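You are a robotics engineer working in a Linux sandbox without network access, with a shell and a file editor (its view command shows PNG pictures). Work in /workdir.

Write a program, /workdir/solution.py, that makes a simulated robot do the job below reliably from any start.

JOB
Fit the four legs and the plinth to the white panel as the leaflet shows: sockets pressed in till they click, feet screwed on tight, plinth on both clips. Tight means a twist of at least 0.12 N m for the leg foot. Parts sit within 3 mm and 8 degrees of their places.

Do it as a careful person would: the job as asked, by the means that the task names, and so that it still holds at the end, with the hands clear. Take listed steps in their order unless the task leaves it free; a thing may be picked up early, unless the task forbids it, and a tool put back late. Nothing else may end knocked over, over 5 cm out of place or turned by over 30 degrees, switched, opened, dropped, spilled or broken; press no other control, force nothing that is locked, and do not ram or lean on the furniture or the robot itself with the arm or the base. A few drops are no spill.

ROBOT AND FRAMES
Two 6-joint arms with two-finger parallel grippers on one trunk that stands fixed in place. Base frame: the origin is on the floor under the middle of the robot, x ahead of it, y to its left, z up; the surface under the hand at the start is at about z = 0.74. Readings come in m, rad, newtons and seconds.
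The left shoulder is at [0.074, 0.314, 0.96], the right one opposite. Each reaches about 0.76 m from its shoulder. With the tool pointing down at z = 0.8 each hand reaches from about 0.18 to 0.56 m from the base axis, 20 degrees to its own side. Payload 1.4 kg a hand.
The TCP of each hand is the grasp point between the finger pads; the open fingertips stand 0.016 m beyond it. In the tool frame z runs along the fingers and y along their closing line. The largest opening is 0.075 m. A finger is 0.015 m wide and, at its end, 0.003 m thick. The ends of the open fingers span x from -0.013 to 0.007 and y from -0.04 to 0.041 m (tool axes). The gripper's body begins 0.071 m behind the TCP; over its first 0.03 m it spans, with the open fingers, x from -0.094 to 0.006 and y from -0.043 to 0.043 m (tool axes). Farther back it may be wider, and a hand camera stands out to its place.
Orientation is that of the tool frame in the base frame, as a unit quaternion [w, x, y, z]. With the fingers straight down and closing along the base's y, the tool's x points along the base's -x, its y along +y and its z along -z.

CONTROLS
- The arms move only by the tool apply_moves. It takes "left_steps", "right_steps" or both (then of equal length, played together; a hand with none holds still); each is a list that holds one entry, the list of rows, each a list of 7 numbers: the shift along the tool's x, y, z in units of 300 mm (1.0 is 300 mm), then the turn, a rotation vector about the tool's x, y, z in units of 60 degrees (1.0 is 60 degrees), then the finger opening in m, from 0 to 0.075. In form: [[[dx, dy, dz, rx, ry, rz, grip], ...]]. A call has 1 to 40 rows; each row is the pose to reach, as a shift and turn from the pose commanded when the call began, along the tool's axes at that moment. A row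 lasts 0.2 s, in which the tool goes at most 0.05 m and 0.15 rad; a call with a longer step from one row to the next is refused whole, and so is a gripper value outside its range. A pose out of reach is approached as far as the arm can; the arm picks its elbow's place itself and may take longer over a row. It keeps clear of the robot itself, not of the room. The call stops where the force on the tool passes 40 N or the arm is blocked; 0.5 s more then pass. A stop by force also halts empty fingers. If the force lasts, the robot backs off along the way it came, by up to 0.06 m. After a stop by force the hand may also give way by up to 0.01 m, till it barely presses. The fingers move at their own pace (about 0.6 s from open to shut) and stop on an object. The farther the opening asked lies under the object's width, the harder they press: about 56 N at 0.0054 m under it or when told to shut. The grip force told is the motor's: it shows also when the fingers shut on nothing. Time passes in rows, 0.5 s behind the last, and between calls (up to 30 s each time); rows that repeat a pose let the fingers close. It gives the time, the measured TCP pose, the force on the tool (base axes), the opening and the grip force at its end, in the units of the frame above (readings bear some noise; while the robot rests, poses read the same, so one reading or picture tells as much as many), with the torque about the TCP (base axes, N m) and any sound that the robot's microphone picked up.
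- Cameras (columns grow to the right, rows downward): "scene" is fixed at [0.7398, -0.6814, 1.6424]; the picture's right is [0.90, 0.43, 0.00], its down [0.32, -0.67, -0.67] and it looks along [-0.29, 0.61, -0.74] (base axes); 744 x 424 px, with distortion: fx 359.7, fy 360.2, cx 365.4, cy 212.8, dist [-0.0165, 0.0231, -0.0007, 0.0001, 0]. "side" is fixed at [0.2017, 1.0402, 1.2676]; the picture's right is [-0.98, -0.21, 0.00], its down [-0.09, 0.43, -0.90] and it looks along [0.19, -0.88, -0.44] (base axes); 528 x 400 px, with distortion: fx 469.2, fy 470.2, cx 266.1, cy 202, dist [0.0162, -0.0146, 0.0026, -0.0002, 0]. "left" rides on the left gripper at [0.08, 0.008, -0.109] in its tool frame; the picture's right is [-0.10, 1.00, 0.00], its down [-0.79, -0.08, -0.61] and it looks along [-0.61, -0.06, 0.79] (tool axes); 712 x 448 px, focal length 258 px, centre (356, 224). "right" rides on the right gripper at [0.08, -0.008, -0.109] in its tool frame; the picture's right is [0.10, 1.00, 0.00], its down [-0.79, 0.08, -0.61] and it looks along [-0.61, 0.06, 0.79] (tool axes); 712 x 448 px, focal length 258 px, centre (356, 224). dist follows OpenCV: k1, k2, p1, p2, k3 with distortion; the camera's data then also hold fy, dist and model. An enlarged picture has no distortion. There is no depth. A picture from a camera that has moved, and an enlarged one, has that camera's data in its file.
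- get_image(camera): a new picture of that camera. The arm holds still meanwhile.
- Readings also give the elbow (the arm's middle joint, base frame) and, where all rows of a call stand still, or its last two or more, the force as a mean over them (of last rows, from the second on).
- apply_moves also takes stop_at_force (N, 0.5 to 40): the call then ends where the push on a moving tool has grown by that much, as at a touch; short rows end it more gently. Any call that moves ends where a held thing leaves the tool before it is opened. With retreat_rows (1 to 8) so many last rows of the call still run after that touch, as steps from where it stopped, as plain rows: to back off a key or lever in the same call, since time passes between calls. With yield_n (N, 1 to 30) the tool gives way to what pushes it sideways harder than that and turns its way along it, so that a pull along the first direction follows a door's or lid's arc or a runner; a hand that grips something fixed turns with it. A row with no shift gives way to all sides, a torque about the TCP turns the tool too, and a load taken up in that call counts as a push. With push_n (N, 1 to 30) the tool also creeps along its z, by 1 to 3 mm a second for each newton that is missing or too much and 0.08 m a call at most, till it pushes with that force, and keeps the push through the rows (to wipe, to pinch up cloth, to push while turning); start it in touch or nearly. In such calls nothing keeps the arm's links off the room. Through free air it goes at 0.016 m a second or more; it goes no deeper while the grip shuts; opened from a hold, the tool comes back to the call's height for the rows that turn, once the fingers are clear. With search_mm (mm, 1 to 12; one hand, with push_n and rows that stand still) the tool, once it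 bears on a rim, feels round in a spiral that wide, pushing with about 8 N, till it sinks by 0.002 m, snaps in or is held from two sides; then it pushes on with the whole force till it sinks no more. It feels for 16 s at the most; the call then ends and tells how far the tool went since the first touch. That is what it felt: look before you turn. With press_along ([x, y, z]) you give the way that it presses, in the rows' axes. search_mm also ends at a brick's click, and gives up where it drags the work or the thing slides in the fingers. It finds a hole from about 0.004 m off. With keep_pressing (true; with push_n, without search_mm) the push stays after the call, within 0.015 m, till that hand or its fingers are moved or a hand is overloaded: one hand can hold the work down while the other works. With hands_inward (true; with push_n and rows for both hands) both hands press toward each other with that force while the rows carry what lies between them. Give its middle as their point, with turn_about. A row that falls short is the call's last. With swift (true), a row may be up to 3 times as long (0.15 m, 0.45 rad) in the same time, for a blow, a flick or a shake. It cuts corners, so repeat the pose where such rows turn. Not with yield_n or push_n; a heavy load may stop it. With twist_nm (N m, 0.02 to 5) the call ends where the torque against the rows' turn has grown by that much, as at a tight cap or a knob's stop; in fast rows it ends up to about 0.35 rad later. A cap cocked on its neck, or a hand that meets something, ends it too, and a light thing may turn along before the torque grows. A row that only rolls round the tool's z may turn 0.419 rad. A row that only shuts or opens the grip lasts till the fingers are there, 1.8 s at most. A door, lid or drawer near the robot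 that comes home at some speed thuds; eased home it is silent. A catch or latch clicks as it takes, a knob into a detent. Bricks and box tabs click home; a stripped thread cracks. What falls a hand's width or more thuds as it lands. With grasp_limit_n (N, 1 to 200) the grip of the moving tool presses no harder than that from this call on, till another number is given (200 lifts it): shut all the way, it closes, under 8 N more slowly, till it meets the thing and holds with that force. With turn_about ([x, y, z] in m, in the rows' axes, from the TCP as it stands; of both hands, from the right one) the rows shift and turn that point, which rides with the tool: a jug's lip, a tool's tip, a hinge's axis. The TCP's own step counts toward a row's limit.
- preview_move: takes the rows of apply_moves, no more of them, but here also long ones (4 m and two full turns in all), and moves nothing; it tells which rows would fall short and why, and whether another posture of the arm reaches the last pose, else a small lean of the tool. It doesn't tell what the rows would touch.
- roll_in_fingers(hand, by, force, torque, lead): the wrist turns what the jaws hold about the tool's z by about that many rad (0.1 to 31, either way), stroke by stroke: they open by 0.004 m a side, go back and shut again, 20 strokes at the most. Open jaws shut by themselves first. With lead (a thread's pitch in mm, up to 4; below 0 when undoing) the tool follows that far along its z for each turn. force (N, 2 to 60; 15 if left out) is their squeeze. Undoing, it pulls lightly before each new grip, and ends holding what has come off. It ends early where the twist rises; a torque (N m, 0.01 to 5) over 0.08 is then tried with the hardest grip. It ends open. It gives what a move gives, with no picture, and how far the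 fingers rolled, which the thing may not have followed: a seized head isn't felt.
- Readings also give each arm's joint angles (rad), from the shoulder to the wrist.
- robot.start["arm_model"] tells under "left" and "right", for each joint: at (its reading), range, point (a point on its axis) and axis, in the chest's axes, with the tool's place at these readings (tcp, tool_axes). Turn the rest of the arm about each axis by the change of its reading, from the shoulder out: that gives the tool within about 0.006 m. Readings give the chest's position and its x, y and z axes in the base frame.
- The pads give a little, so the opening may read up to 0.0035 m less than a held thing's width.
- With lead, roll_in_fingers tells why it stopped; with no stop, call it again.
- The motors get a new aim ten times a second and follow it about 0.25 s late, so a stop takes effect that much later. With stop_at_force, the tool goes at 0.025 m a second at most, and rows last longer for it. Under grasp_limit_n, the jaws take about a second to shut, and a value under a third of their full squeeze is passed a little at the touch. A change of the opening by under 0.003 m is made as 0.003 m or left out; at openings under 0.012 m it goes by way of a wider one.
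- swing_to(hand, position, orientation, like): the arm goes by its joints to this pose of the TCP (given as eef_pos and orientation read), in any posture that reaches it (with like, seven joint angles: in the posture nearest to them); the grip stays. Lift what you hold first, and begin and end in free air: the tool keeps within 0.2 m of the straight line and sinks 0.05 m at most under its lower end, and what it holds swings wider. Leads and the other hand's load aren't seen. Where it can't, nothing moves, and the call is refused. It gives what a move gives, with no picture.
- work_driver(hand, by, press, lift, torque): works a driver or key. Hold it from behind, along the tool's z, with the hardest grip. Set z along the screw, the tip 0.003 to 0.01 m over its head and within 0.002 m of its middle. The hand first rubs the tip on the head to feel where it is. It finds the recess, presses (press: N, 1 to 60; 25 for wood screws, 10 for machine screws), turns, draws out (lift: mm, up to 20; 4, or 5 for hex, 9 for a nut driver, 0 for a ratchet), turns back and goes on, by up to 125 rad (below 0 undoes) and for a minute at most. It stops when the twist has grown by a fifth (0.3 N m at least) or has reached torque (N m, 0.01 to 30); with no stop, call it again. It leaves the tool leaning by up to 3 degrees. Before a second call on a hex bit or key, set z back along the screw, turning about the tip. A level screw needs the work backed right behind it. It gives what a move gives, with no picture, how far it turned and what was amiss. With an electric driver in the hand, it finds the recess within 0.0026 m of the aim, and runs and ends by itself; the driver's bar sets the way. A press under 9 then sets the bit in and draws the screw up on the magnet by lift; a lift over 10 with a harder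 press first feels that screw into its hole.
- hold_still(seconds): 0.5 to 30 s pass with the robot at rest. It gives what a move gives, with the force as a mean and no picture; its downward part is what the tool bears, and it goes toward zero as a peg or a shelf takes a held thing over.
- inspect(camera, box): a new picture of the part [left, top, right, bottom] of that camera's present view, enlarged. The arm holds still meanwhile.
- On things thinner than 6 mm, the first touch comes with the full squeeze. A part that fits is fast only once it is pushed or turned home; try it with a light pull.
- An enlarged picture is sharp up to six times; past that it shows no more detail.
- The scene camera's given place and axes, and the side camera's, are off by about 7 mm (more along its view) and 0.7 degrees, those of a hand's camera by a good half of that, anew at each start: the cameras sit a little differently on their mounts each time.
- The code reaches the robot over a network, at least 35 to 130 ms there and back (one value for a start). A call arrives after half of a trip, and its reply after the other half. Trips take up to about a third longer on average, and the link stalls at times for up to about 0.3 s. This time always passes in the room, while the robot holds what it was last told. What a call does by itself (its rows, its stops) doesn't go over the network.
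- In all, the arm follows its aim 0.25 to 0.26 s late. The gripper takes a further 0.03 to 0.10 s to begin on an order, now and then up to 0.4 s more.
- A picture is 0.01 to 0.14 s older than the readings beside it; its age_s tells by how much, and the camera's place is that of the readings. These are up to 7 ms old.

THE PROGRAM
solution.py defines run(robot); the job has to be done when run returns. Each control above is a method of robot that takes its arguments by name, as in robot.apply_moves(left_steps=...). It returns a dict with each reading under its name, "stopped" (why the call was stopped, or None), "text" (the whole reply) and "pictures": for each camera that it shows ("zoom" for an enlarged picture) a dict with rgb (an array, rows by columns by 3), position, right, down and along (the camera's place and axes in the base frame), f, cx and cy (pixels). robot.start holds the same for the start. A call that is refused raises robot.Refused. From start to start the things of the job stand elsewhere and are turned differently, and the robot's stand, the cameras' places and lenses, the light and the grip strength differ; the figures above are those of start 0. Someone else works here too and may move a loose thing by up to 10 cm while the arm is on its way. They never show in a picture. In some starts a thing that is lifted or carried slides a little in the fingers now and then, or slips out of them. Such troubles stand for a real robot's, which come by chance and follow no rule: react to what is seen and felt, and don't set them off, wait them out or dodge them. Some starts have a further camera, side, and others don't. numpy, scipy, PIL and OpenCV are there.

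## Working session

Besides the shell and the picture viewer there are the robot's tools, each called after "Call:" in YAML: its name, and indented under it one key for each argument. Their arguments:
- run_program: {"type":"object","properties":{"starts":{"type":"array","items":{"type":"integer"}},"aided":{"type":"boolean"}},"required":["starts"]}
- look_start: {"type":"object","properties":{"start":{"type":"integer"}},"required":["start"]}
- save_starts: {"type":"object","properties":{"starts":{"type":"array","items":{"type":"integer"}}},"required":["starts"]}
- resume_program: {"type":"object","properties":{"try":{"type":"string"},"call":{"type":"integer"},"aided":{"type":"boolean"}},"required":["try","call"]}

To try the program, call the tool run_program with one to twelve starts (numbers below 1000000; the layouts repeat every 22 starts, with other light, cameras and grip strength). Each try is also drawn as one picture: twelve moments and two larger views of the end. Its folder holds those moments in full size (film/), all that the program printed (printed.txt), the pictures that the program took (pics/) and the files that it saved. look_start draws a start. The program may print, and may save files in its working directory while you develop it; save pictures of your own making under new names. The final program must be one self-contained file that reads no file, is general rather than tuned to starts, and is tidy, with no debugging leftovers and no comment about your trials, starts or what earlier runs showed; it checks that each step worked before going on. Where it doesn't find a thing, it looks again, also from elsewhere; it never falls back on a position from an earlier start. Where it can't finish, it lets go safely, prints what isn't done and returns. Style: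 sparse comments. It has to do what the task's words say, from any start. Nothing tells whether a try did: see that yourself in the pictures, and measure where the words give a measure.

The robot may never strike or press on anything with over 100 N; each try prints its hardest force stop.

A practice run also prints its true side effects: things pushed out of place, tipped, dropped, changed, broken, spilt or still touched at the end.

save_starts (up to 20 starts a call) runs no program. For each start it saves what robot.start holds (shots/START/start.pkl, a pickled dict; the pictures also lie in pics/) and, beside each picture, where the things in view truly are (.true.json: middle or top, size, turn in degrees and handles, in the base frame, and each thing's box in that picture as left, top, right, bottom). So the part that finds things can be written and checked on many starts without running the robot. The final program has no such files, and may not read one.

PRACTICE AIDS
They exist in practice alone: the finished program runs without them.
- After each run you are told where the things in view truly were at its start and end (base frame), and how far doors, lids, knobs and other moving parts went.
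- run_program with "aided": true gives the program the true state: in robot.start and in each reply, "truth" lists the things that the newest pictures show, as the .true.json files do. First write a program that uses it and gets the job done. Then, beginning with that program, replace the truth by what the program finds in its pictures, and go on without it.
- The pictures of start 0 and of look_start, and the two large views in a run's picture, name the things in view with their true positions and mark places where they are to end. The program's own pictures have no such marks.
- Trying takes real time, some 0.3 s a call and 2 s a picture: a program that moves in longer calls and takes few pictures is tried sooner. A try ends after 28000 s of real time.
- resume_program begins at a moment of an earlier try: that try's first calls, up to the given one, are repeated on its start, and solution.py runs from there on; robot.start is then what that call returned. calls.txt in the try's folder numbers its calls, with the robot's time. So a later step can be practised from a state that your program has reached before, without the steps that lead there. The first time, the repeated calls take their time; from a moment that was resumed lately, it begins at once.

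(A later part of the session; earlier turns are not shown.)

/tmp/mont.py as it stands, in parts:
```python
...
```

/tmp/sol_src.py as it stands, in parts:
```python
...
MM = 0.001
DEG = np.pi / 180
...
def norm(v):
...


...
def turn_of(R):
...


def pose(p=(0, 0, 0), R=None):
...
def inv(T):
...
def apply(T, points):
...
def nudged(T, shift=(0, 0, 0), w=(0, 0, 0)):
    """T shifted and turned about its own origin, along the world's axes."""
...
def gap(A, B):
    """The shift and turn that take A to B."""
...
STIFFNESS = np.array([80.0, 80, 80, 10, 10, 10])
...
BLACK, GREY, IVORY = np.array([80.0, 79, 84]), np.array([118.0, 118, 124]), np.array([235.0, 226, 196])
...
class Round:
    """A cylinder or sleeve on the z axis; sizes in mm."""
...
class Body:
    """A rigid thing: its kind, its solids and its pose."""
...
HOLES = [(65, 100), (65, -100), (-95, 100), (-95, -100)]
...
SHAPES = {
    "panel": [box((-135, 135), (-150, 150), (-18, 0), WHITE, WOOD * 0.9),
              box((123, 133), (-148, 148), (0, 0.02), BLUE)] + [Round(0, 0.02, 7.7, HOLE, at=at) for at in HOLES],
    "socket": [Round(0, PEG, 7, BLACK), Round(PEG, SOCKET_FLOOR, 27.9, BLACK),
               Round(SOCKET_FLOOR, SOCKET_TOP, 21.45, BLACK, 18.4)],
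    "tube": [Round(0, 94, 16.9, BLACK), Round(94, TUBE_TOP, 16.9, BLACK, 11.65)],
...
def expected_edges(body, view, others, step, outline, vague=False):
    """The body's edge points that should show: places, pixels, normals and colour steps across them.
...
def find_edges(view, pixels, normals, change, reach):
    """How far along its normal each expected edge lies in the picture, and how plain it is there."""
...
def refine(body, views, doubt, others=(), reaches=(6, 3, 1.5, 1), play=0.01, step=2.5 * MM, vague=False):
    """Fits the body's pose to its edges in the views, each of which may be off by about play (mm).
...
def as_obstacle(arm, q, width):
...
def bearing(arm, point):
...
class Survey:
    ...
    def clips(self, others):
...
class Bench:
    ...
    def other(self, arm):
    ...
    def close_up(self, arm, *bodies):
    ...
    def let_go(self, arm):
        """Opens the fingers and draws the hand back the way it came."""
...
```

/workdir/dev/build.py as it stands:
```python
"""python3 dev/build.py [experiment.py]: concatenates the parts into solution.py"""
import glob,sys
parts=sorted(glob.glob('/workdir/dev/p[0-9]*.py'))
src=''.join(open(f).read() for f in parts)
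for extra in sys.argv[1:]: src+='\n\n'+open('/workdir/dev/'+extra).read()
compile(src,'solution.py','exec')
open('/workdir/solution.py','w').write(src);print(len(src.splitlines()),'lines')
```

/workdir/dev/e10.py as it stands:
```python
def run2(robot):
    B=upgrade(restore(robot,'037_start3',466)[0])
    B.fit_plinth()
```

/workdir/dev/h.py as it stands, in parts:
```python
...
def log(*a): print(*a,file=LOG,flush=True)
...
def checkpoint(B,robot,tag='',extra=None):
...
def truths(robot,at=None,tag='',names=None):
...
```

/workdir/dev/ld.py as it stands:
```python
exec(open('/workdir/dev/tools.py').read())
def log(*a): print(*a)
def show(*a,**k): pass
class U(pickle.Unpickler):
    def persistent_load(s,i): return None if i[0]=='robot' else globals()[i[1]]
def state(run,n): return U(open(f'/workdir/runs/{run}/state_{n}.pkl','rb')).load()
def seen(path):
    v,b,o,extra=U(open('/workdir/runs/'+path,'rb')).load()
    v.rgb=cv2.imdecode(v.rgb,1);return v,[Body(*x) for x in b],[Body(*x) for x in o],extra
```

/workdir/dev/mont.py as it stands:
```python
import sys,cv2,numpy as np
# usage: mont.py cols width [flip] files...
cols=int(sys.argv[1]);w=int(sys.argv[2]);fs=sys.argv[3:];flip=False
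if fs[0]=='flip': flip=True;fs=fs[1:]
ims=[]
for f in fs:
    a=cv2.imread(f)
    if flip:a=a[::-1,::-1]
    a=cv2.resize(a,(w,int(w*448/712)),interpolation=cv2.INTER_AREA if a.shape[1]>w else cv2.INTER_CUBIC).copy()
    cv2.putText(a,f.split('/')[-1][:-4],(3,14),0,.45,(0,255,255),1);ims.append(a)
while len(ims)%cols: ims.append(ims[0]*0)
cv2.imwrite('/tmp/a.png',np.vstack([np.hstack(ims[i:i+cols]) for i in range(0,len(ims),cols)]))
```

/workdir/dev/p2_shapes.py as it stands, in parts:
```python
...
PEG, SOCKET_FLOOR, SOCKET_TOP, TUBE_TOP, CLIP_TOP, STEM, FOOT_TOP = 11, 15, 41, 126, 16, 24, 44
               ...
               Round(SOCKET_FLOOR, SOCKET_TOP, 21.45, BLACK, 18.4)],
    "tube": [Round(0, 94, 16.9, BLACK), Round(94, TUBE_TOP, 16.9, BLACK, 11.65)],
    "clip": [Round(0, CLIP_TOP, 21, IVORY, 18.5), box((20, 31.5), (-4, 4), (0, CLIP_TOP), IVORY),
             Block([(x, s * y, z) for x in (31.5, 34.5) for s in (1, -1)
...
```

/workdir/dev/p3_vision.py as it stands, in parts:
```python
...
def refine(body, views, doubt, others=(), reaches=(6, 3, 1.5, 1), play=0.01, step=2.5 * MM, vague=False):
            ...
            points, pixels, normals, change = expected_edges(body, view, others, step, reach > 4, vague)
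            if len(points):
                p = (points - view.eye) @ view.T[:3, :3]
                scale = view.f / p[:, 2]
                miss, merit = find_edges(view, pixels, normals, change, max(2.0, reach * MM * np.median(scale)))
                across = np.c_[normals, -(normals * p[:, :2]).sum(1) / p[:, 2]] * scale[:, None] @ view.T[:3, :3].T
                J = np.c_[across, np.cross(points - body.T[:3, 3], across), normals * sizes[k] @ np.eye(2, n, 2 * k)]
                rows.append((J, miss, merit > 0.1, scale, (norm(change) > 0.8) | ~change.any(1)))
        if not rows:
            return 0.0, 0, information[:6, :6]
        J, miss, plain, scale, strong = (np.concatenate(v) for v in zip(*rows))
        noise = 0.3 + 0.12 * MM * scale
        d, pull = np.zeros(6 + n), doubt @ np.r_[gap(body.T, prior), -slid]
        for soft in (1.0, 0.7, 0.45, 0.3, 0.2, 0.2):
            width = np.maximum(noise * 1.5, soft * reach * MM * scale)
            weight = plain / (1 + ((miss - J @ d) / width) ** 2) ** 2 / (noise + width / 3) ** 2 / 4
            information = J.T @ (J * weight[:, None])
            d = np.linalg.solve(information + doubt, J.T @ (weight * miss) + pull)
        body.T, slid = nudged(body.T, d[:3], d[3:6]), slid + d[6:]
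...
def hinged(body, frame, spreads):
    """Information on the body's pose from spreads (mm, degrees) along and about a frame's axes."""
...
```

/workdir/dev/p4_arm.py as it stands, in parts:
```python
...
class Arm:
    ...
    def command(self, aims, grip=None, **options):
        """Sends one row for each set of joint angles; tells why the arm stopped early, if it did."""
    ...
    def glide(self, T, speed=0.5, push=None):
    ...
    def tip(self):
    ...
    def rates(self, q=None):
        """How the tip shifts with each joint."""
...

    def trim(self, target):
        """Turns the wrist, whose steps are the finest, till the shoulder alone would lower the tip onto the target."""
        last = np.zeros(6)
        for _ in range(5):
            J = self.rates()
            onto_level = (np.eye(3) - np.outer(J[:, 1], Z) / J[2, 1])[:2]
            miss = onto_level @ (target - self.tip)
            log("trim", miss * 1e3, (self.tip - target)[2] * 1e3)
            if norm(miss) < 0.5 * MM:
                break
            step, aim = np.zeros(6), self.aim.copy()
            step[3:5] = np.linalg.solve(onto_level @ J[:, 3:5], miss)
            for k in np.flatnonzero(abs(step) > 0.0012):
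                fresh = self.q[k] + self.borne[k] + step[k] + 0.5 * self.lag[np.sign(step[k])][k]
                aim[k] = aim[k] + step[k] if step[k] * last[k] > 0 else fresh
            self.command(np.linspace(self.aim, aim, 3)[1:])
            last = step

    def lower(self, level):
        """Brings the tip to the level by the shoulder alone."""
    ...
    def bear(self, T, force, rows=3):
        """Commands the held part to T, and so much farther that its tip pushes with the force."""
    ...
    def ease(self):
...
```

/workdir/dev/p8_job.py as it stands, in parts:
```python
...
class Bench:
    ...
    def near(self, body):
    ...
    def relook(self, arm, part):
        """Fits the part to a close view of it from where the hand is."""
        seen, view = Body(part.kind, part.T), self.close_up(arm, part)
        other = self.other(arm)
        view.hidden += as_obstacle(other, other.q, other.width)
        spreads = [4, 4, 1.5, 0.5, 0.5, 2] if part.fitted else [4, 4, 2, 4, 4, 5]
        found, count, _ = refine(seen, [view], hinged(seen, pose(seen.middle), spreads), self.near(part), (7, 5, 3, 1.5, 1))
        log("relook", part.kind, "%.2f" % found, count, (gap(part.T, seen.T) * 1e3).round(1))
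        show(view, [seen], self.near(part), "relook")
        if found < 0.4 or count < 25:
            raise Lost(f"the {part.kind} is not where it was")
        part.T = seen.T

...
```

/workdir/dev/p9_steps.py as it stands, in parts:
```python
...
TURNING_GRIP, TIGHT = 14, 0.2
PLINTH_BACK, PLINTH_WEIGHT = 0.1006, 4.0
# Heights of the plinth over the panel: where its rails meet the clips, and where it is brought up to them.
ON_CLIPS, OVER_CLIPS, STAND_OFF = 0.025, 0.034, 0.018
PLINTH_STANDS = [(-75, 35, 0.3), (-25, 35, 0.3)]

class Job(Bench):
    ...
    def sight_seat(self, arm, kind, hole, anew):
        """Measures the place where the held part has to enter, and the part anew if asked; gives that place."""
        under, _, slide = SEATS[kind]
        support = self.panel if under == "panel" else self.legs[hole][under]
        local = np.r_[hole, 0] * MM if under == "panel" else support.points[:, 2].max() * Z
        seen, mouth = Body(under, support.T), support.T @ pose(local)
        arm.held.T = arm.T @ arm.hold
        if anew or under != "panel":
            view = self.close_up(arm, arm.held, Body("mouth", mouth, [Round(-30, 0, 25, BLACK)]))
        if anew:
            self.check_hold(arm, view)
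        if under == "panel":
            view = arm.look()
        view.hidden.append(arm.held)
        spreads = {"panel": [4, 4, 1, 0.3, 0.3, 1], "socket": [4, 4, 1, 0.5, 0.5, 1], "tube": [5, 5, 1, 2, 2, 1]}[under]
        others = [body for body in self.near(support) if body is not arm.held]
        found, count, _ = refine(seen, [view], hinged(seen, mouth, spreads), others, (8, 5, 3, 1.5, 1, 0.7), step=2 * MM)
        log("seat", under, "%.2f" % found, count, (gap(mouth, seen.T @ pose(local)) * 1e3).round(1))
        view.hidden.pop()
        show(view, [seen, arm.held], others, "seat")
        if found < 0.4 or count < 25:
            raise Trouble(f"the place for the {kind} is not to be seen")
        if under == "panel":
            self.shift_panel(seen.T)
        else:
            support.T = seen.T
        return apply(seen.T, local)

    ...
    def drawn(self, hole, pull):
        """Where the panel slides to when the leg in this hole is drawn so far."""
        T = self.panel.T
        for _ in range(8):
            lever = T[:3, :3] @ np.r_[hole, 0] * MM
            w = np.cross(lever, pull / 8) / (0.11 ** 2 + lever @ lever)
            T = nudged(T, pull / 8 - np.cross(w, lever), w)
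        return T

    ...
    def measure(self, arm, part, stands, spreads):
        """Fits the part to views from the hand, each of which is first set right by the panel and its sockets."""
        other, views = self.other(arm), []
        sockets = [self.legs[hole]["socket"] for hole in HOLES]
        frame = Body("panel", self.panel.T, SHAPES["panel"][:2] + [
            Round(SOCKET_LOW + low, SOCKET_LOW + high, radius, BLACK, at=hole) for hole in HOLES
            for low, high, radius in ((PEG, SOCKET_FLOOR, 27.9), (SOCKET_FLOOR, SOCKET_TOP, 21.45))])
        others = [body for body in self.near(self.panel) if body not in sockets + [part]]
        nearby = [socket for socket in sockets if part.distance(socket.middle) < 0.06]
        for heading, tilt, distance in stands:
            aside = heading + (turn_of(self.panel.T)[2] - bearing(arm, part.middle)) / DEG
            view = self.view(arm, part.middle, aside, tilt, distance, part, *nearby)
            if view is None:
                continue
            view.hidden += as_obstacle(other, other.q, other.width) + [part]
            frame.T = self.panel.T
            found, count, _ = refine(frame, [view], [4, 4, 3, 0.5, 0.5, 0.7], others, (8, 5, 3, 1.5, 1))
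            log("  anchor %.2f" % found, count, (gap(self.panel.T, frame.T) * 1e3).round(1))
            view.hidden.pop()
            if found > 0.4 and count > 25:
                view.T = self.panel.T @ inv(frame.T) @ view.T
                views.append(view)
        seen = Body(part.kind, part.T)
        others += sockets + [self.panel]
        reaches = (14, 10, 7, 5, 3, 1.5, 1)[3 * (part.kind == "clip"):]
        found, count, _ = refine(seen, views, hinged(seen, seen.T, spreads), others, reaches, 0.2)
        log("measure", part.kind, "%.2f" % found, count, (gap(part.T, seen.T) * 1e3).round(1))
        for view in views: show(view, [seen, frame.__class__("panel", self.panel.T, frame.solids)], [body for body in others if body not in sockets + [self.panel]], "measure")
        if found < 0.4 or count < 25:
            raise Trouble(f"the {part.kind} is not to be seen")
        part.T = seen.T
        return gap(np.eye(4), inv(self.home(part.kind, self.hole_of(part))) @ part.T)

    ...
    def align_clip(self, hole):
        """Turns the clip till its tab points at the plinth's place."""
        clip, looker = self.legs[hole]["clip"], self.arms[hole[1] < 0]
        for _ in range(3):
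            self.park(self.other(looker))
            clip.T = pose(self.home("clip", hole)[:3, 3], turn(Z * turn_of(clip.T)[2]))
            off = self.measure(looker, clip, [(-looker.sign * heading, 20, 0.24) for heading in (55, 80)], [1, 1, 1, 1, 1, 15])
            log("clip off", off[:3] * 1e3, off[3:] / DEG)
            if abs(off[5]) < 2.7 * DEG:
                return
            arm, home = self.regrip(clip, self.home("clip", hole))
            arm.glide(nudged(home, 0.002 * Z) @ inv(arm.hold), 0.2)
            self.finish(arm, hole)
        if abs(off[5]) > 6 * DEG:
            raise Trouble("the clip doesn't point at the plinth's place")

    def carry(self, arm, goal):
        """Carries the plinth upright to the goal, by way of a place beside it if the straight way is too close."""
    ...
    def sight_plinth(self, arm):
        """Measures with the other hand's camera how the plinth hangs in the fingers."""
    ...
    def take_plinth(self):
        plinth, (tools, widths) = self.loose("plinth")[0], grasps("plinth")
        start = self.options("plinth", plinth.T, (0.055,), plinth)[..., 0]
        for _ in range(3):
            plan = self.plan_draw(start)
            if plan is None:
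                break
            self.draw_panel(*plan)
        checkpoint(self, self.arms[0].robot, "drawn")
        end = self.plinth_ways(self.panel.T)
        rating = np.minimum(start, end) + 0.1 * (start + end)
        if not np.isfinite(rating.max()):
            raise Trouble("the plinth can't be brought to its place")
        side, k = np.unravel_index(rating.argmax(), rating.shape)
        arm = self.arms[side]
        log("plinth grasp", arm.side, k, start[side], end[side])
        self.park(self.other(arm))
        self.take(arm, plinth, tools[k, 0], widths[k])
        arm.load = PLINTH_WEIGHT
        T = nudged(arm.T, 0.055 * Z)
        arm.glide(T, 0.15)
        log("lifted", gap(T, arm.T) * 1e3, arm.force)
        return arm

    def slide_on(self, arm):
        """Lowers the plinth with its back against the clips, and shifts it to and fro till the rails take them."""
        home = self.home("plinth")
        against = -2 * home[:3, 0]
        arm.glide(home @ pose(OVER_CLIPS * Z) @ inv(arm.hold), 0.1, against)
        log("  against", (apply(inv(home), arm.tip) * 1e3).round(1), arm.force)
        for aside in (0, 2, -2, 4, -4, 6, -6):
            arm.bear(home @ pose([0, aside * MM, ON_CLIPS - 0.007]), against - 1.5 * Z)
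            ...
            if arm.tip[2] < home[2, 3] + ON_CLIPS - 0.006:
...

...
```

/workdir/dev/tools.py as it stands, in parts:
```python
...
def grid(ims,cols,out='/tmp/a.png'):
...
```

```bash
cd /workdir/runs/042_start3; grep -v '^trim\|^hold' log.txt | cut -c1-260 | head -100; ls *.jpg
```

```text
draw -inf -> 2.41 ('left', (-95, -100), array([-0.06 ,  0.025,  0.   ]), array([-0.0375, -0.0019,  0.    ,  0.    ,  0.    , -0.2545]))
relook tube 0.59 105 [ 0.1 -0.1 -0.1 -4.4 -4.6 -0.1]
grasp miss [ 0.6 -0.1 -1.6  6.9 -0.  -1.6] width 0.0329 0.034
  drawn 1.5 [-49.2923  23.065    0.8272] [ 4.2 -0.8 -1.2]
  drawn 2.2 [-49.9065  22.9199   0.5293] [4.3 0.4 2.8]
  drawn 2.9000000000000004 [-50.005   22.9225   0.1303] [-0.8  0.5  5. ]
  drawn 3.6000000000000005 [-60.3221  26.8235   0.447 ] [-0.4  1.5  2.4]
panel 1.00 675 [-4.1  8.6 -0.2 -0.1  0.5 83.9]
draw 2.30 -> 2.70 None
== checkpoint 487 drawn
plinth grasp right 5 [  -inf 3.0702 2.8338 2.7049 2.6128 2.4833 2.3361   -inf   -inf   -inf   -inf   -inf   -inf   -inf] [  -inf   -inf   -inf   -inf   -inf 2.0634 1.8723   -inf   -inf   -inf   -inf   -inf   -inf   -inf]
relook plinth 0.00 0 [0. 0. 0. 0. 0. 0.]
Traceback (most recent call last):
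  File "solution.py", line 2074, in run
    try: run2(Logged(robot))
         ~~~~^^^^^^^^^^^^^^^
  File "solution.py", line 2095, in run2
    B.fit_plinth()
    ~~~~~~~~~~~~^^
  File "solution.py", line 2014, in fit_plinth
    arm = self.take_plinth()
  File "solution.py", line 1993, in take_plinth
    self.take(arm, plinth, tools[k, 0], widths[k])
    ~~~~~~~~~^^^^^^^^^^^^^^^^^^^^^^^^^^^^^^^^^^^^^
  File "solution.py", line 1498, in take
    self.relook(arm, part)
    ~~~~~~~~~~~^^^^^^^^^^^
  File "solution.py", line 1402, in relook
    raise Lost(f"the {part.kind} is not where it was")
<run_path>.Lost: the plinth is not where it was

v001_relook.jpg
v002_relook.jpg
```

```bash
cd /workdir/dev; sed -i 's/(0.11 \*\* 2 + lever @ lever)/(0.16 ** 2 + lever @ lever)/' p9_steps.py; cd ../runs/042_start3; ls pics | tail -4; python3 ../../dev/mont.py 2 712 v001_relook.jpg v002_relook.jpg
```

```text
543_left.json
543_left.png
546_zoom.json
546_zoom.png
```

View /tmp/a.png

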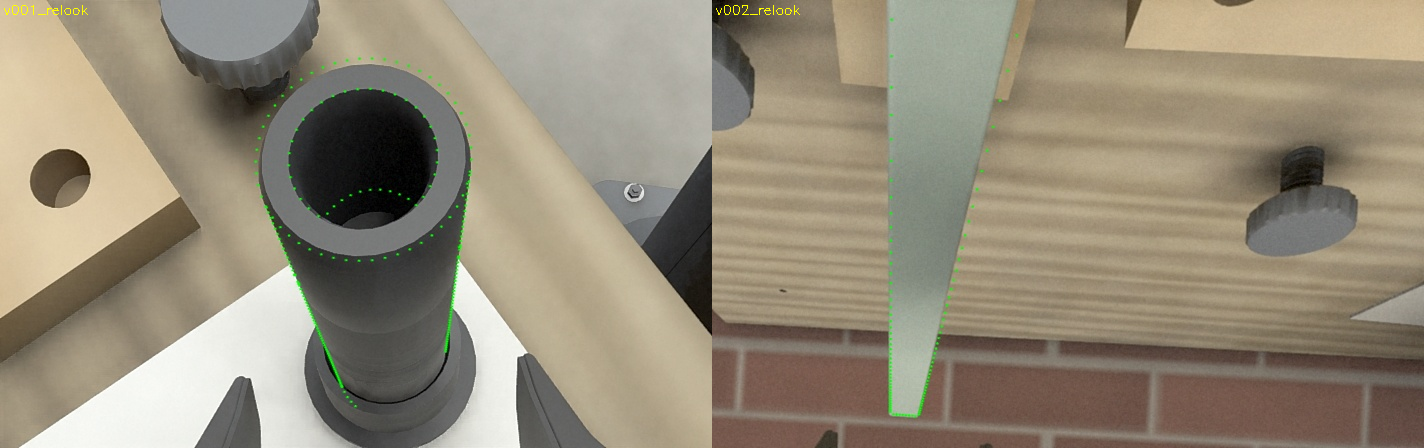

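```bash
cd /workdir/dev; cat > x29.py <<'E'
exec(open('ld.py').read())
names=['042_start3/v001_relook','038_start3/v004_seat','038_start3/v006_seat','037_start3/v004_seat','037_start3/v005_seat']
V=[seen(n+'.pkl') for n in names]
def solids(p):
    rt,zk,ri,zb,r=p
    return [Round(0, zb, r, BLACK), Round(zb, zk, r, BLACK*.58, ri,shade=.95), Round(zk,126,rt,BLACK,ri)]
def fit(sol,k):
    v,b,o,e=V[k]
    f=Body('tube',b[0].T,sol)
    o=o+b[1:]
    found,count,_=refine(f,[v],[5,5,1,3,3,5],o,(3,1.5,1,0.6),step=1.5*MM)
    pts,px,n,ch=expected_edges(f,v,o,1.5*MM,False)
    sc=v.f/norm(apply(f.T,Z*.126)-v.eye)*MM
    miss,merit=find_edges(v,px,n,ch,1.5*sc)
    return f,found,np.mean(np.exp(-(miss/sc/0.25)**2)*(merit>0.1))
def cost(p): return np.mean([fit(solids(p),k)[2] for k in range(len(V))])
print('old',[(round(fit(SHAPES['tube'],k)[1],2),round(fit(SHAPES['tube'],k)[2],2)) for k in range(len(V))])
p=np.array([16,125,11.65,80,16.9]);best=cost(p)
for it in range(3):
  for i,d in [(0,.2),(1,.4),(2,.2),(3,3)]:
    for s in (1,-1):
        while True:
            q=p.copy();q[i]+=s*d/(1+it/2)
            if q[1]>125.8: break
            c=cost(q)
            if c>best: p,best=q,c
            else: break
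  print(p,best)
for k in range(len(V)):
    f,found,c=fit(solids(p),k);print(names[k],round(found,2),round(c,2),(apply(f.T,Z*.126)-apply(V[k][1][0].T,Z*.126))*1e3)
E
python3 x29.py
```

```text
old [(np.float64(0.65), np.float64(0.51)), (np.float64(0.8), np.float64(0.49)), (np.float64(0.82), np.float64(0.49)), (np.float64(0.72), np.float64(0.66)), (np.float64(0.75), np.float64(0.66))]
[ 16.   123.8   11.65  83.    16.9 ] 0.7847935090322667
[ 15.8667 123.8     11.65    85.      16.9   ] 0.7966946004264501
[ 15.8667 123.8     11.65    83.5     16.9   ] 0.7999347714823726
042_start3/v001_relook 0.83 0.78 [0.1256 0.2961 0.3361]
038_start3/v004_seat 0.95 0.84 [-0.6518  0.4712  0.362 ]
038_start3/v006_seat 0.95 0.83 [-1.1223  0.8392  1.2791]
037_start3/v004_seat 0.94 0.87 [ 0.1386 -0.0972 -0.1978]
037_start3/v005_seat 0.78 0.68 [ 0.1157 -0.0827 -0.119 ]
```

```bash
cd /workdir/dev; python3 - <<'E'
s=open('p2_shapes.py').read()
s=s.replace('''    "tube": [Round(0, 94, 16.9, BLACK), Round(94, TUBE_TOP, 16.9, BLACK, 11.65)],
''','''    "tube": [Round(0, 84, 16.9, BLACK * 0.58, shade=0.95), Round(84, 124, 16.9, BLACK * 0.58, 11.65, shade=0.95),
             Round(124, TUBE_TOP, 15.9, BLACK, 11.65)],
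''')
open('p2_shapes.py','w').write(s)
s=open('p3_vision.py').read()
s=s.replace('''        if not rows:
            return 0.0, 0, information[:6, :6]
''','''        if not rows:
            continue
''')
open('p3_vision.py','w').write(s)
s=open('p8_job.py').read()
s=s.replace('''        found, count, _ = refine(seen, [view], hinged(seen, pose(seen.middle), spreads), self.near(part), (7, 5, 3, 1.5, 1))
''','''        found, count, _ = refine(seen, [view], hinged(seen, pose(seen.middle), spreads), self.near(part),
                                 (7, 5, 3, 1.5, 1), vague=part.kind == "plinth")
''')
open('p8_job.py','w').write(s)
s=open('p9_steps.py').read()
s=s.replace("others, reaches, 0.2)","others, reaches, 0.2, vague=part.kind == \"plinth\")")
open('p9_steps.py','w').write(s)
E
grep -n "solids\[sunk" p6_find.py
cd ..; python3 dev/build.py h.py e10.py
```

```text
222:        body = Body(body.kind, body.T, body.solids[sunk:])
2097 lines
```

Call:
resume_program:
  try: "037_start3"
  call: 466
  aided: true

```text
start 3: the program ran to its end; ended at 726 s after 52 calls; force stops 0; side effects: lg plinth is still touched; picture: runs/043_start3/film.png
truly, at the start (base frame, m): leg tube middle [0.367, 0.498, 0.803], turned 76.0 degrees; leg tube middle [0.538, 0.553, 0.803], turned -91.0 degrees; leg tube middle [0.558, 0.332, 0.803], turned 159.0 degrees; leg tube middle [0.435, 0.505, 0.803], turned -42.0 degrees; plinth clip middle [0.622, 0.422, 0.748], turned 1.0 degrees; plinth clip middle [0.537, 0.405, 0.748], turned -128.0 degrees; plinth board middle [0.495, -0.309, 0.82], turned 175.0 degrees; leg socket middle [0.293, 0.571, 0.76], turned 16.0 degrees; leg socket middle [0.299, 0.324, 0.761], turned 38.0 degrees; leg socket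 middle [0.444, 0.414, 0.767], turned -90.0 degrees; leg socket middle [0.3, 0.408, 0.761], turned 172.0 degrees; leg foot middle [0.338, -0.126, 0.762], turned -115.0 degrees; leg foot middle [0.547, -0.414, 0.762], turned -106.0 degrees; leg foot middle [0.337, -0.213, 0.762], turned -71.0 degrees; leg foot middle [0.636, -0.115, 0.762], turned -154.0 degrees; end unit floor middle [0.46, 0.1, 0.749], turned -90.0 degrees
truly, at the end (base frame, m): leg tube middle [0.51, 0.202, 0.825], turned 32.0 degrees; leg tube middle [0.352, 0.218, 0.825], turned -148.0 degrees; leg tube middle [0.329, 0.02, 0.825], turned 111.0 degrees; leg tube middle [0.487, 0.002, 0.825], turned -101.0 degrees; plinth clip middle [0.516, 0.202, 0.796], turned -90.0 degrees; plinth clip middle [0.494, 0.003, 0.796], turned -88.0 degrees; plinth board middle [0.543, 0.097, 0.831], turned -97.0 degrees; leg socket middle [0.489, 0.002, 0.768], turned -71.0 degrees; leg socket middle [0.33, 0.02, 0.768], turned -69.0 degrees; leg socket middle [0.51, 0.201, 0.768], turned -125.0 degrees; leg socket middle [0.351, 0.219, 0.767], turned 145.0 degrees; leg foot middle [0.338, -0.126, 0.762], turned -115.0 degrees; leg foot middle [0.547, -0.414, 0.762], turned -106.0 degrees; leg foot middle [0.337, -0.213, 0.762], turned -71.0 degrees; leg foot middle [0.617, -0.038, 0.762], turned 162.0 degrees; end unit floor middle [0.435, 0.109, 0.749], turned -96.0 degrees
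```

```bash
cd /workdir/runs/043_start3; grep -v '^trim\|^hold' log.txt | cut -c1-260 | head -100; ls *.jpg
```

```text
draw -inf -> 2.26 ('left', (-95, -100), array([-0.04,  0.02,  0.  ]), array([-0.0278,  0.007 ,  0.    ,  0.    ,  0.    , -0.1295]))
relook tube 0.81 160 [ 0.  -0.4 -0.  -8.8 -2.8 -0. ]
grasp miss [-1.   1.2 -3.   6.   7.5 -1.9] width 0.0329 0.034
  drawn 1.5 [-32.4358  19.07     0.3717] [ 2.4 -1.5 -1.2]
  drawn 2.2 [-33.0819  18.8998  -0.1159] [1.3 0.4 2.4]
  drawn 2.9000000000000004 [-36.4834  20.1326  -0.0241] [ 7.6 -0.4  0.8]
panel 0.99 680 [ 2.4  1.2 -0.2 -0.5 -0.3 14.1]
draw 2.19 -> 2.59 None
== checkpoint 486 drawn
plinth grasp right 6 [  -inf 3.0702 2.8338 2.7049 2.6128 2.4833 2.3361   -inf   -inf   -inf   -inf   -inf   -inf   -inf] [  -inf   -inf   -inf   -inf   -inf   -inf 1.8256   -inf   -inf   -inf   -inf   -inf   -inf   -inf]
relook plinth 1.00 102 [ 1.4 -0.7  0.2 -0.7 -9.6 -0.2]
grasp miss [ 1.8  0.6 -0.3  0.7  0.4  2.9] width 0.0159 0.016
lifted [-4.1819 -0.3263 -9.7073  0.6225 28.1284  1.1345] [-0.2  0.8 -8.1]
carry 0.008845654618772283
carried [ -5.0733  -6.8293 -21.5194 -28.2171  35.1267  -6.1964] [ 6.   2.2 -5.5]
== checkpoint 495 carried
  anchor 0.75 37 [ 0.3  0.4  0.  -1.8 -0.4  0.4]
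  anchor 0.67 152 [-1.8 -1.9 -2.2 -2.9  7.8 25.6]
measure plinth 0.63 329 [ -1.3  -6.6   1.2  -3.9  12.5 -20.5]
plinth off [ 13.1172 -14.0476  13.6704] [-2.1155  2.5233 -1.5234]
   T  plinth clip [0.517, 0.2, 0.796] y-96 t0 | plinth clip [0.496, 0.002, 0.796] y-93 t0 | plinth board [0.553, 0.085, 0.841] y-97 t3 | end unit floor [0.435, 0.109, 0.749] y-96 t0
hover [ -0.1219  -8.038  -12.6796 -19.3109  18.5135 -18.0726] [ 0.8 -0.8 -7.1]
  anchor 0.72 226 [-0.2  1.   0.  -0.9 -4.5 -0.6]
measure plinth 0.88 270 [ 0.3 -1.3 -4.6 -6.3 -3.3 16.2]
plinth off [19.195  -9.2556 16.6961] [-1.5628  0.6919 -0.1152]
   T  plinth clip [0.517, 0.2, 0.796] y-96 t0 | plinth clip [0.496, 0.002, 0.796] y-93 t0 | plinth board [0.558, 0.089, 0.848] y-96 t2 | end unit floor [0.435, 0.109, 0.749] y-96 t0
== checkpoint 505 hover
  against [ 6.2 -7.9 18.5] [ 4.9  1.1 -4.6]
  onto 0 [ 3.5 -6.3  9.6] [ 7.4  0.3 -2.4]
  anchor 0.83 124 [-0.4  0.2 -1.2 -9.3 -2.   4. ]
  anchor 0.77 123 [-0.1 -0.2 -1.2  0.7 -3.3 -0.2]
measure plinth 0.68 315 [  2.4  -0.4   2.7 -10.3   3.   -2. ]
plinth off [ 5.9173 -6.4405 12.2623] [-1.4052  0.0476 -0.6484]
   T  plinth clip [0.516, 0.201, 0.796] y-96 t0 | plinth clip [0.494, 0.002, 0.796] y-95 t1 | plinth board [0.544, 0.092, 0.842] y-97 t1 | end unit floor [0.435, 0.109, 0.749] y-96 t0
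  anchor 0.76 102 [-0.1 -0.1 -1.3 -8.4 -2.7  0.7]
  anchor 0.78 128 [-0.1  0.3 -1.3  1.3 -3.4 -0.2]
measure plinth 0.78 357 [-1.7  1.7 -0.8  8.5 -8.6  4.5]
plinth off [ 6.806  -0.2602  1.0032] [-0.0447 -1.7082 -0.2974]
   T  plinth clip [0.516, 0.202, 0.796] y-90 t0 | plinth clip [0.494, 0.003, 0.796] y-88 t1 | plinth board [0.543, 0.097, 0.831] y-97 t2 | end unit floor [0.435, 0.109, 0.749] y-96 t0
== checkpoint 518 hanging
v001_relook.jpg
v002_relook.jpg
v003_measure.jpg
v004_measure.jpg
v005_measure.jpg
v006_measure.jpg
v007_measure.jpg
v008_measure.jpg
v009_measure.jpg
```

```bash
cd /workdir/dev; cat > x31.py <<'E'
exec(open('ld.py').read())
ims=[]
for n in ['037_start3/v001_relook','040_start3/v002_measure','040_start3/v004_measure','043_start3/v005_measure','043_start3/v006_measure','043_start3/v007_measure']:
    v=seen(n+'.pkl')[0];ims.append(np.clip(255*(v.rgb[:,:,::-1]/255.)**(1/1.2),0,255).astype('uint8'))
grid(ims,3)
E
python3 x31.py
```

```text
(no output)
```

View /tmp/a.png

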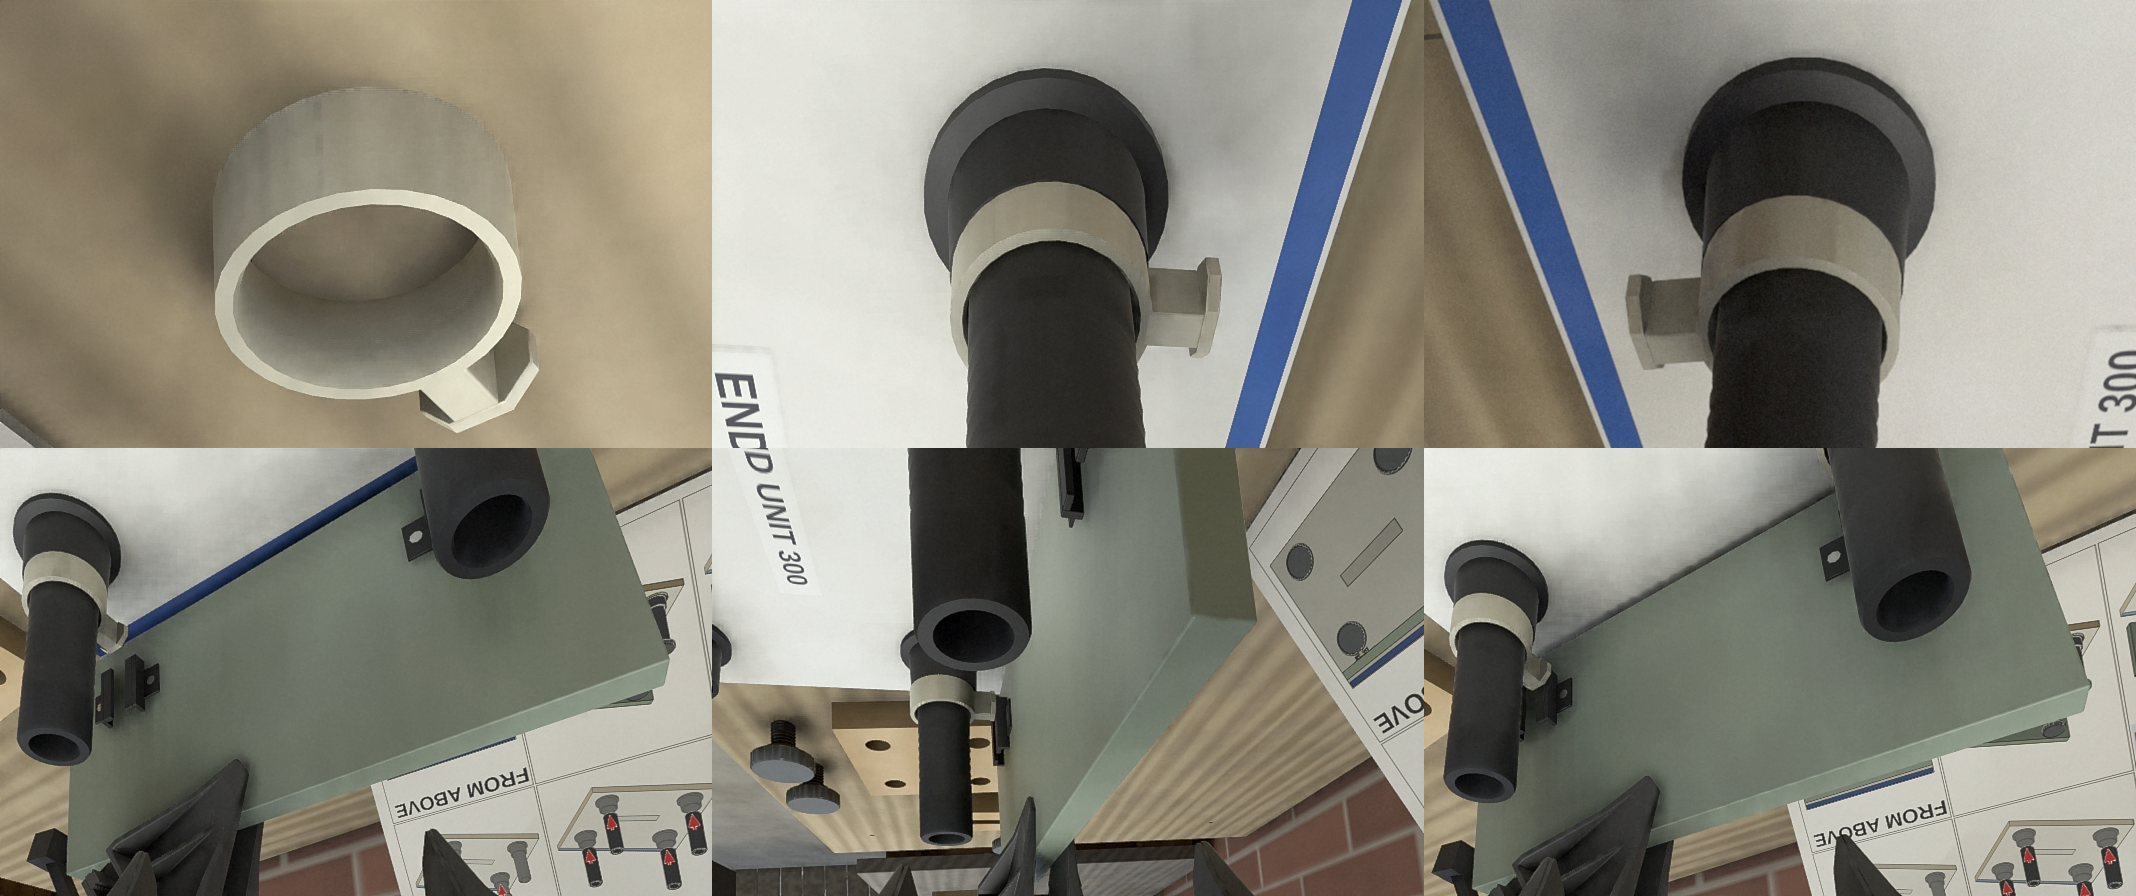

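```bash
cd /workdir/dev; python3 - <<'E'
s=open('p4_arm.py').read()
s=s.replace('''    def trim(self, target):
''','''    def weigh(self):
        """Corrects the load by how far the joints hang behind their command."""
        rate = self.rates()[2] / STIFFNESS
        behind = self.aim - self.q - self.borne - np.where(self.way > 0, self.lag[1], self.lag[-1])
        self.load = np.clip(self.load + rate @ behind / (rate @ rate), 2, 10)
        log("weigh %.2f" % self.load, (behind * 1e3).round(1), self.way, (rate * 1e3).round(1))

    def trim(self, target):
''')
s=s.replace("        for _ in range(5):\n            J = self.rates()","        for _ in range(7):\n            J = self.rates()")
open('p4_arm.py','w').write(s)
s=open('p9_steps.py').read()
s=s.replace("PLINTH_BACK, PLINTH_WEIGHT = 0.1006, 4.0","PLINTH_BACK, PLINTH_WEIGHT = 0.1006, 5.6")
s=s.replace("PLINTH_STANDS = [(-75, 35, 0.3), (-25, 35, 0.3)]","PLINTH_STANDS = [(65, 30, 0.32), (40, 30, 0.33), (15, 35, 0.35)]")
a=s.index("        for heading, tilt, distance in stands:");b=s.index("        seen = Body(part.kind, part.T)\n        others += sockets")
s=s[:a]+'''        for heading, tilt, distance in stands:
            aside = (turn_of(self.panel.T)[2] - bearing(arm, part.middle)) / DEG - arm.sign * heading
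            whole = self.view(arm, part.middle, aside, tilt, distance)
            if whole is None:
                continue
            close, frame.T = self.close_up(arm, part, *nearby), self.panel.T
            for view in (whole, close):
                view.hidden += as_obstacle(other, other.q, other.width)
            found, count, _ = refine(frame, [whole, close], [3, 3, 2, 0.4, 0.4, 0.5], others + [part], (6, 4, 2.5, 1.5, 1))
            log("  anchor %.2f" % found, count, (gap(self.panel.T, frame.T) * 1e3).round(1))
            if found > 0.4 and count > 40:
                close.T = self.panel.T @ inv(frame.T) @ close.T
                views.append(close)
'''+s[b:]
s=s.replace("[(-looker.sign * heading, 20, 0.24) for heading in (55, 80)]","[(55, 20, 0.24), (80, 20, 0.24)]")
s=s.replace('''        T = nudged(arm.T, 0.055 * Z)
        arm.glide(T, 0.15)
        log("lifted", gap(T, arm.T) * 1e3, arm.force)
''','''        T = arm.T
        for rise in (0.045, 0.06):
            arm.glide(nudged(T, rise * Z), 0.15)
            log("lifted", gap(nudged(T, rise * Z), arm.T) * 1e3, arm.force)
            arm.weigh()
''')
s=s.replace("plinth.T, (0.055,), plinth)","plinth.T, (0.06,), plinth)")
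a=s.index("    def slide_on(self, arm):")
s=s[:a]+'''    def hang(self, arm, T):
        """Brings the plinth to T in free air."""
        for _ in range(3):
            arm.glide(T @ inv(arm.hold), 0.15)
            miss = gap(T, arm.T @ arm.hold)
            log("hang", (miss * 1e3).round(1))
            if norm(miss[:3]) < 0.003 and abs(miss[5]) < 0.012:
                break
            arm.weigh()

    def slide_on(self, arm, aside):
        """Tries to lower the plinth's rails over both clips."""
        home = self.home("plinth")
        tabs = [apply(inv(home) @ self.legs[hole]["clip"].T, 0.029 * X)[1] for hole in HOLES[:2]]
        target = apply(home, [-0.0012, np.mean(tabs) + aside * MM, ON_CLIPS])
        arc = arm.rates()[:, 1]
        self.hang(arm, pose(target + 0.009 * arc / arc[2] + 0.004 * home[:3, 0], home[:3, :3]))
        arm.trim(target)
        log("  trimmed", (apply(inv(home), arm.tip) * 1e3).round(1), gap(home, arm.T @ arm.hold)[3:] / DEG)
        arm.lower(target[2] - 0.012)
        log("  lowered", (apply(inv(home), arm.tip) * 1e3).round(1), arm.force)
        if arm.tip[2] > target[2] - 0.007:
            arm.bear(nudged(arm.T @ arm.hold, -0.006 * Z), -1.5 * Z)
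            log("  borne", (apply(inv(home), arm.tip) * 1e3).round(1), arm.force)
        if arm.tip[2] < target[2] - 0.007:
            return True
        arm.ease()
        arm.lower(target[2] + 0.009)
        return False

    def fit_plinth(self):
        arm = self.take_plinth()
        home = self.home("plinth")
        hover = home @ pose([STAND_OFF, 0, OVER_CLIPS])
        self.carry(arm, hover)
        log("carried", gap(hover, arm.T @ arm.hold) * 1e3, arm.force)
        arm.weigh()
        self.hang(arm, hover)
        self.sight_plinth(arm)
        checkpoint(self, arm.robot, "hover")
        self.plinth_down(arm)

    def plinth_down(self, arm):
        home = self.home("plinth")
        for aside in (0, 2, -2):
            if self.slide_on(arm, aside):
                break
            truths(arm.robot, names=("plinth board", "plinth clip", "end unit floor"))
        self.sight_plinth(arm)
        arm.glide(home @ pose(0.005 * Z) @ inv(arm.hold), 0.1)
        log("  hanging", (apply(inv(home), arm.tip) * 1e3).round(1), arm.force)
        arm.trim(home[:3, 3])
        arm.lower(home[2, 3] - 0.003)
        log("  down", (apply(inv(home), arm.tip) * 1e3).round(1), arm.force)
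        self.sight_plinth(arm)
        arm.load = 0.0
        arm.ease()
        plinth = arm.held
        self.let_go(arm)
        off = self.measure(self.other(arm), plinth, PLINTH_STANDS, [4, 4, 3, 2, 2, 2])
        log("plinth off", off[:3] * 1e3, off[3:] / DEG)
        truths(arm.robot, names=("plinth board", "plinth clip", "end unit floor"))
'''
s=s.replace('''        checkpoint(self, self.arms[0].robot, "drawn")
''','''        for hole in HOLES[:2]:
            self.align_clip(hole)
        checkpoint(self, self.arms[0].robot, "drawn")
''')
s=s.replace("abs(off[5]) < 2.7 * DEG","abs(off[5]) < 2 * DEG")
open('p9_steps.py','w').write(s)
E
cd ..; python3 dev/build.py h.py e10.py
```

```text
2140 lines
```

Call:
resume_program:
  try: "037_start3"
  call: 466
  aided: true

```text
start 3: the program ran to its end; ended at 797 s after 122 calls; force stops 0; side effects: none; picture: runs/044_start3/film.png
truly, at the start (base frame, m): leg tube middle [0.367, 0.498, 0.803], turned 76.0 degrees; leg tube middle [0.538, 0.553, 0.803], turned -91.0 degrees; leg tube middle [0.558, 0.332, 0.803], turned 159.0 degrees; leg tube middle [0.435, 0.505, 0.803], turned -42.0 degrees; plinth clip middle [0.622, 0.422, 0.748], turned 1.0 degrees; plinth clip middle [0.537, 0.405, 0.748], turned -128.0 degrees; plinth board middle [0.495, -0.309, 0.82], turned 175.0 degrees; leg socket middle [0.293, 0.571, 0.76], turned 16.0 degrees; leg socket middle [0.299, 0.324, 0.761], turned 38.0 degrees; leg socket middle [0.444, 0.414, 0.767], turned -90.0 degrees; leg socket middle [0.3, 0.408, 0.761], turned 172.0 degrees; leg foot middle [0.338, -0.126, 0.762], turned -115.0 degrees; leg foot middle [0.547, -0.414, 0.762], turned -106.0 degrees; leg foot middle [0.337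, -0.213, 0.762], turned -71.0 degrees; leg foot middle [0.636, -0.115, 0.762], turned -154.0 degrees; end unit floor middle [0.46, 0.1, 0.749], turned -90.0 degrees
truly, at the end (base frame, m): leg tube middle [0.51, 0.2, 0.825], turned 30.0 degrees; leg tube middle [0.351, 0.217, 0.825], turned -148.0 degrees; leg tube middle [0.328, 0.02, 0.825], turned 112.0 degrees; leg tube middle [0.489, 0.001, 0.825], turned -100.0 degrees; plinth clip middle [0.516, 0.2, 0.796], turned -93.0 degrees; plinth clip middle [0.495, 0.001, 0.796], turned -92.0 degrees; plinth board middle [0.538, 0.098, 0.83], turned -96.0 degrees; leg socket middle [0.488, 0.001, 0.768], turned -72.0 degrees; leg socket middle [0.329, 0.019, 0.768], turned -70.0 degrees; leg socket middle [0.51, 0.2, 0.768], turned -125.0 degrees; leg socket middle [0.351, 0.218, 0.767], turned 145.0 degrees; leg foot middle [0.338, -0.126, 0.762], turned -115.0 degrees; leg foot middle [0.547, -0.414, 0.762], turned -106.0 degrees; leg foot middle [0.337, -0.213, 0.762], turned -71.0 degrees; leg foot middle [0.636, -0.115, 0.762], turned -154.0 degrees; end unit floor middle [0.434, 0.108, 0.749], turned -96.0 degrees
```

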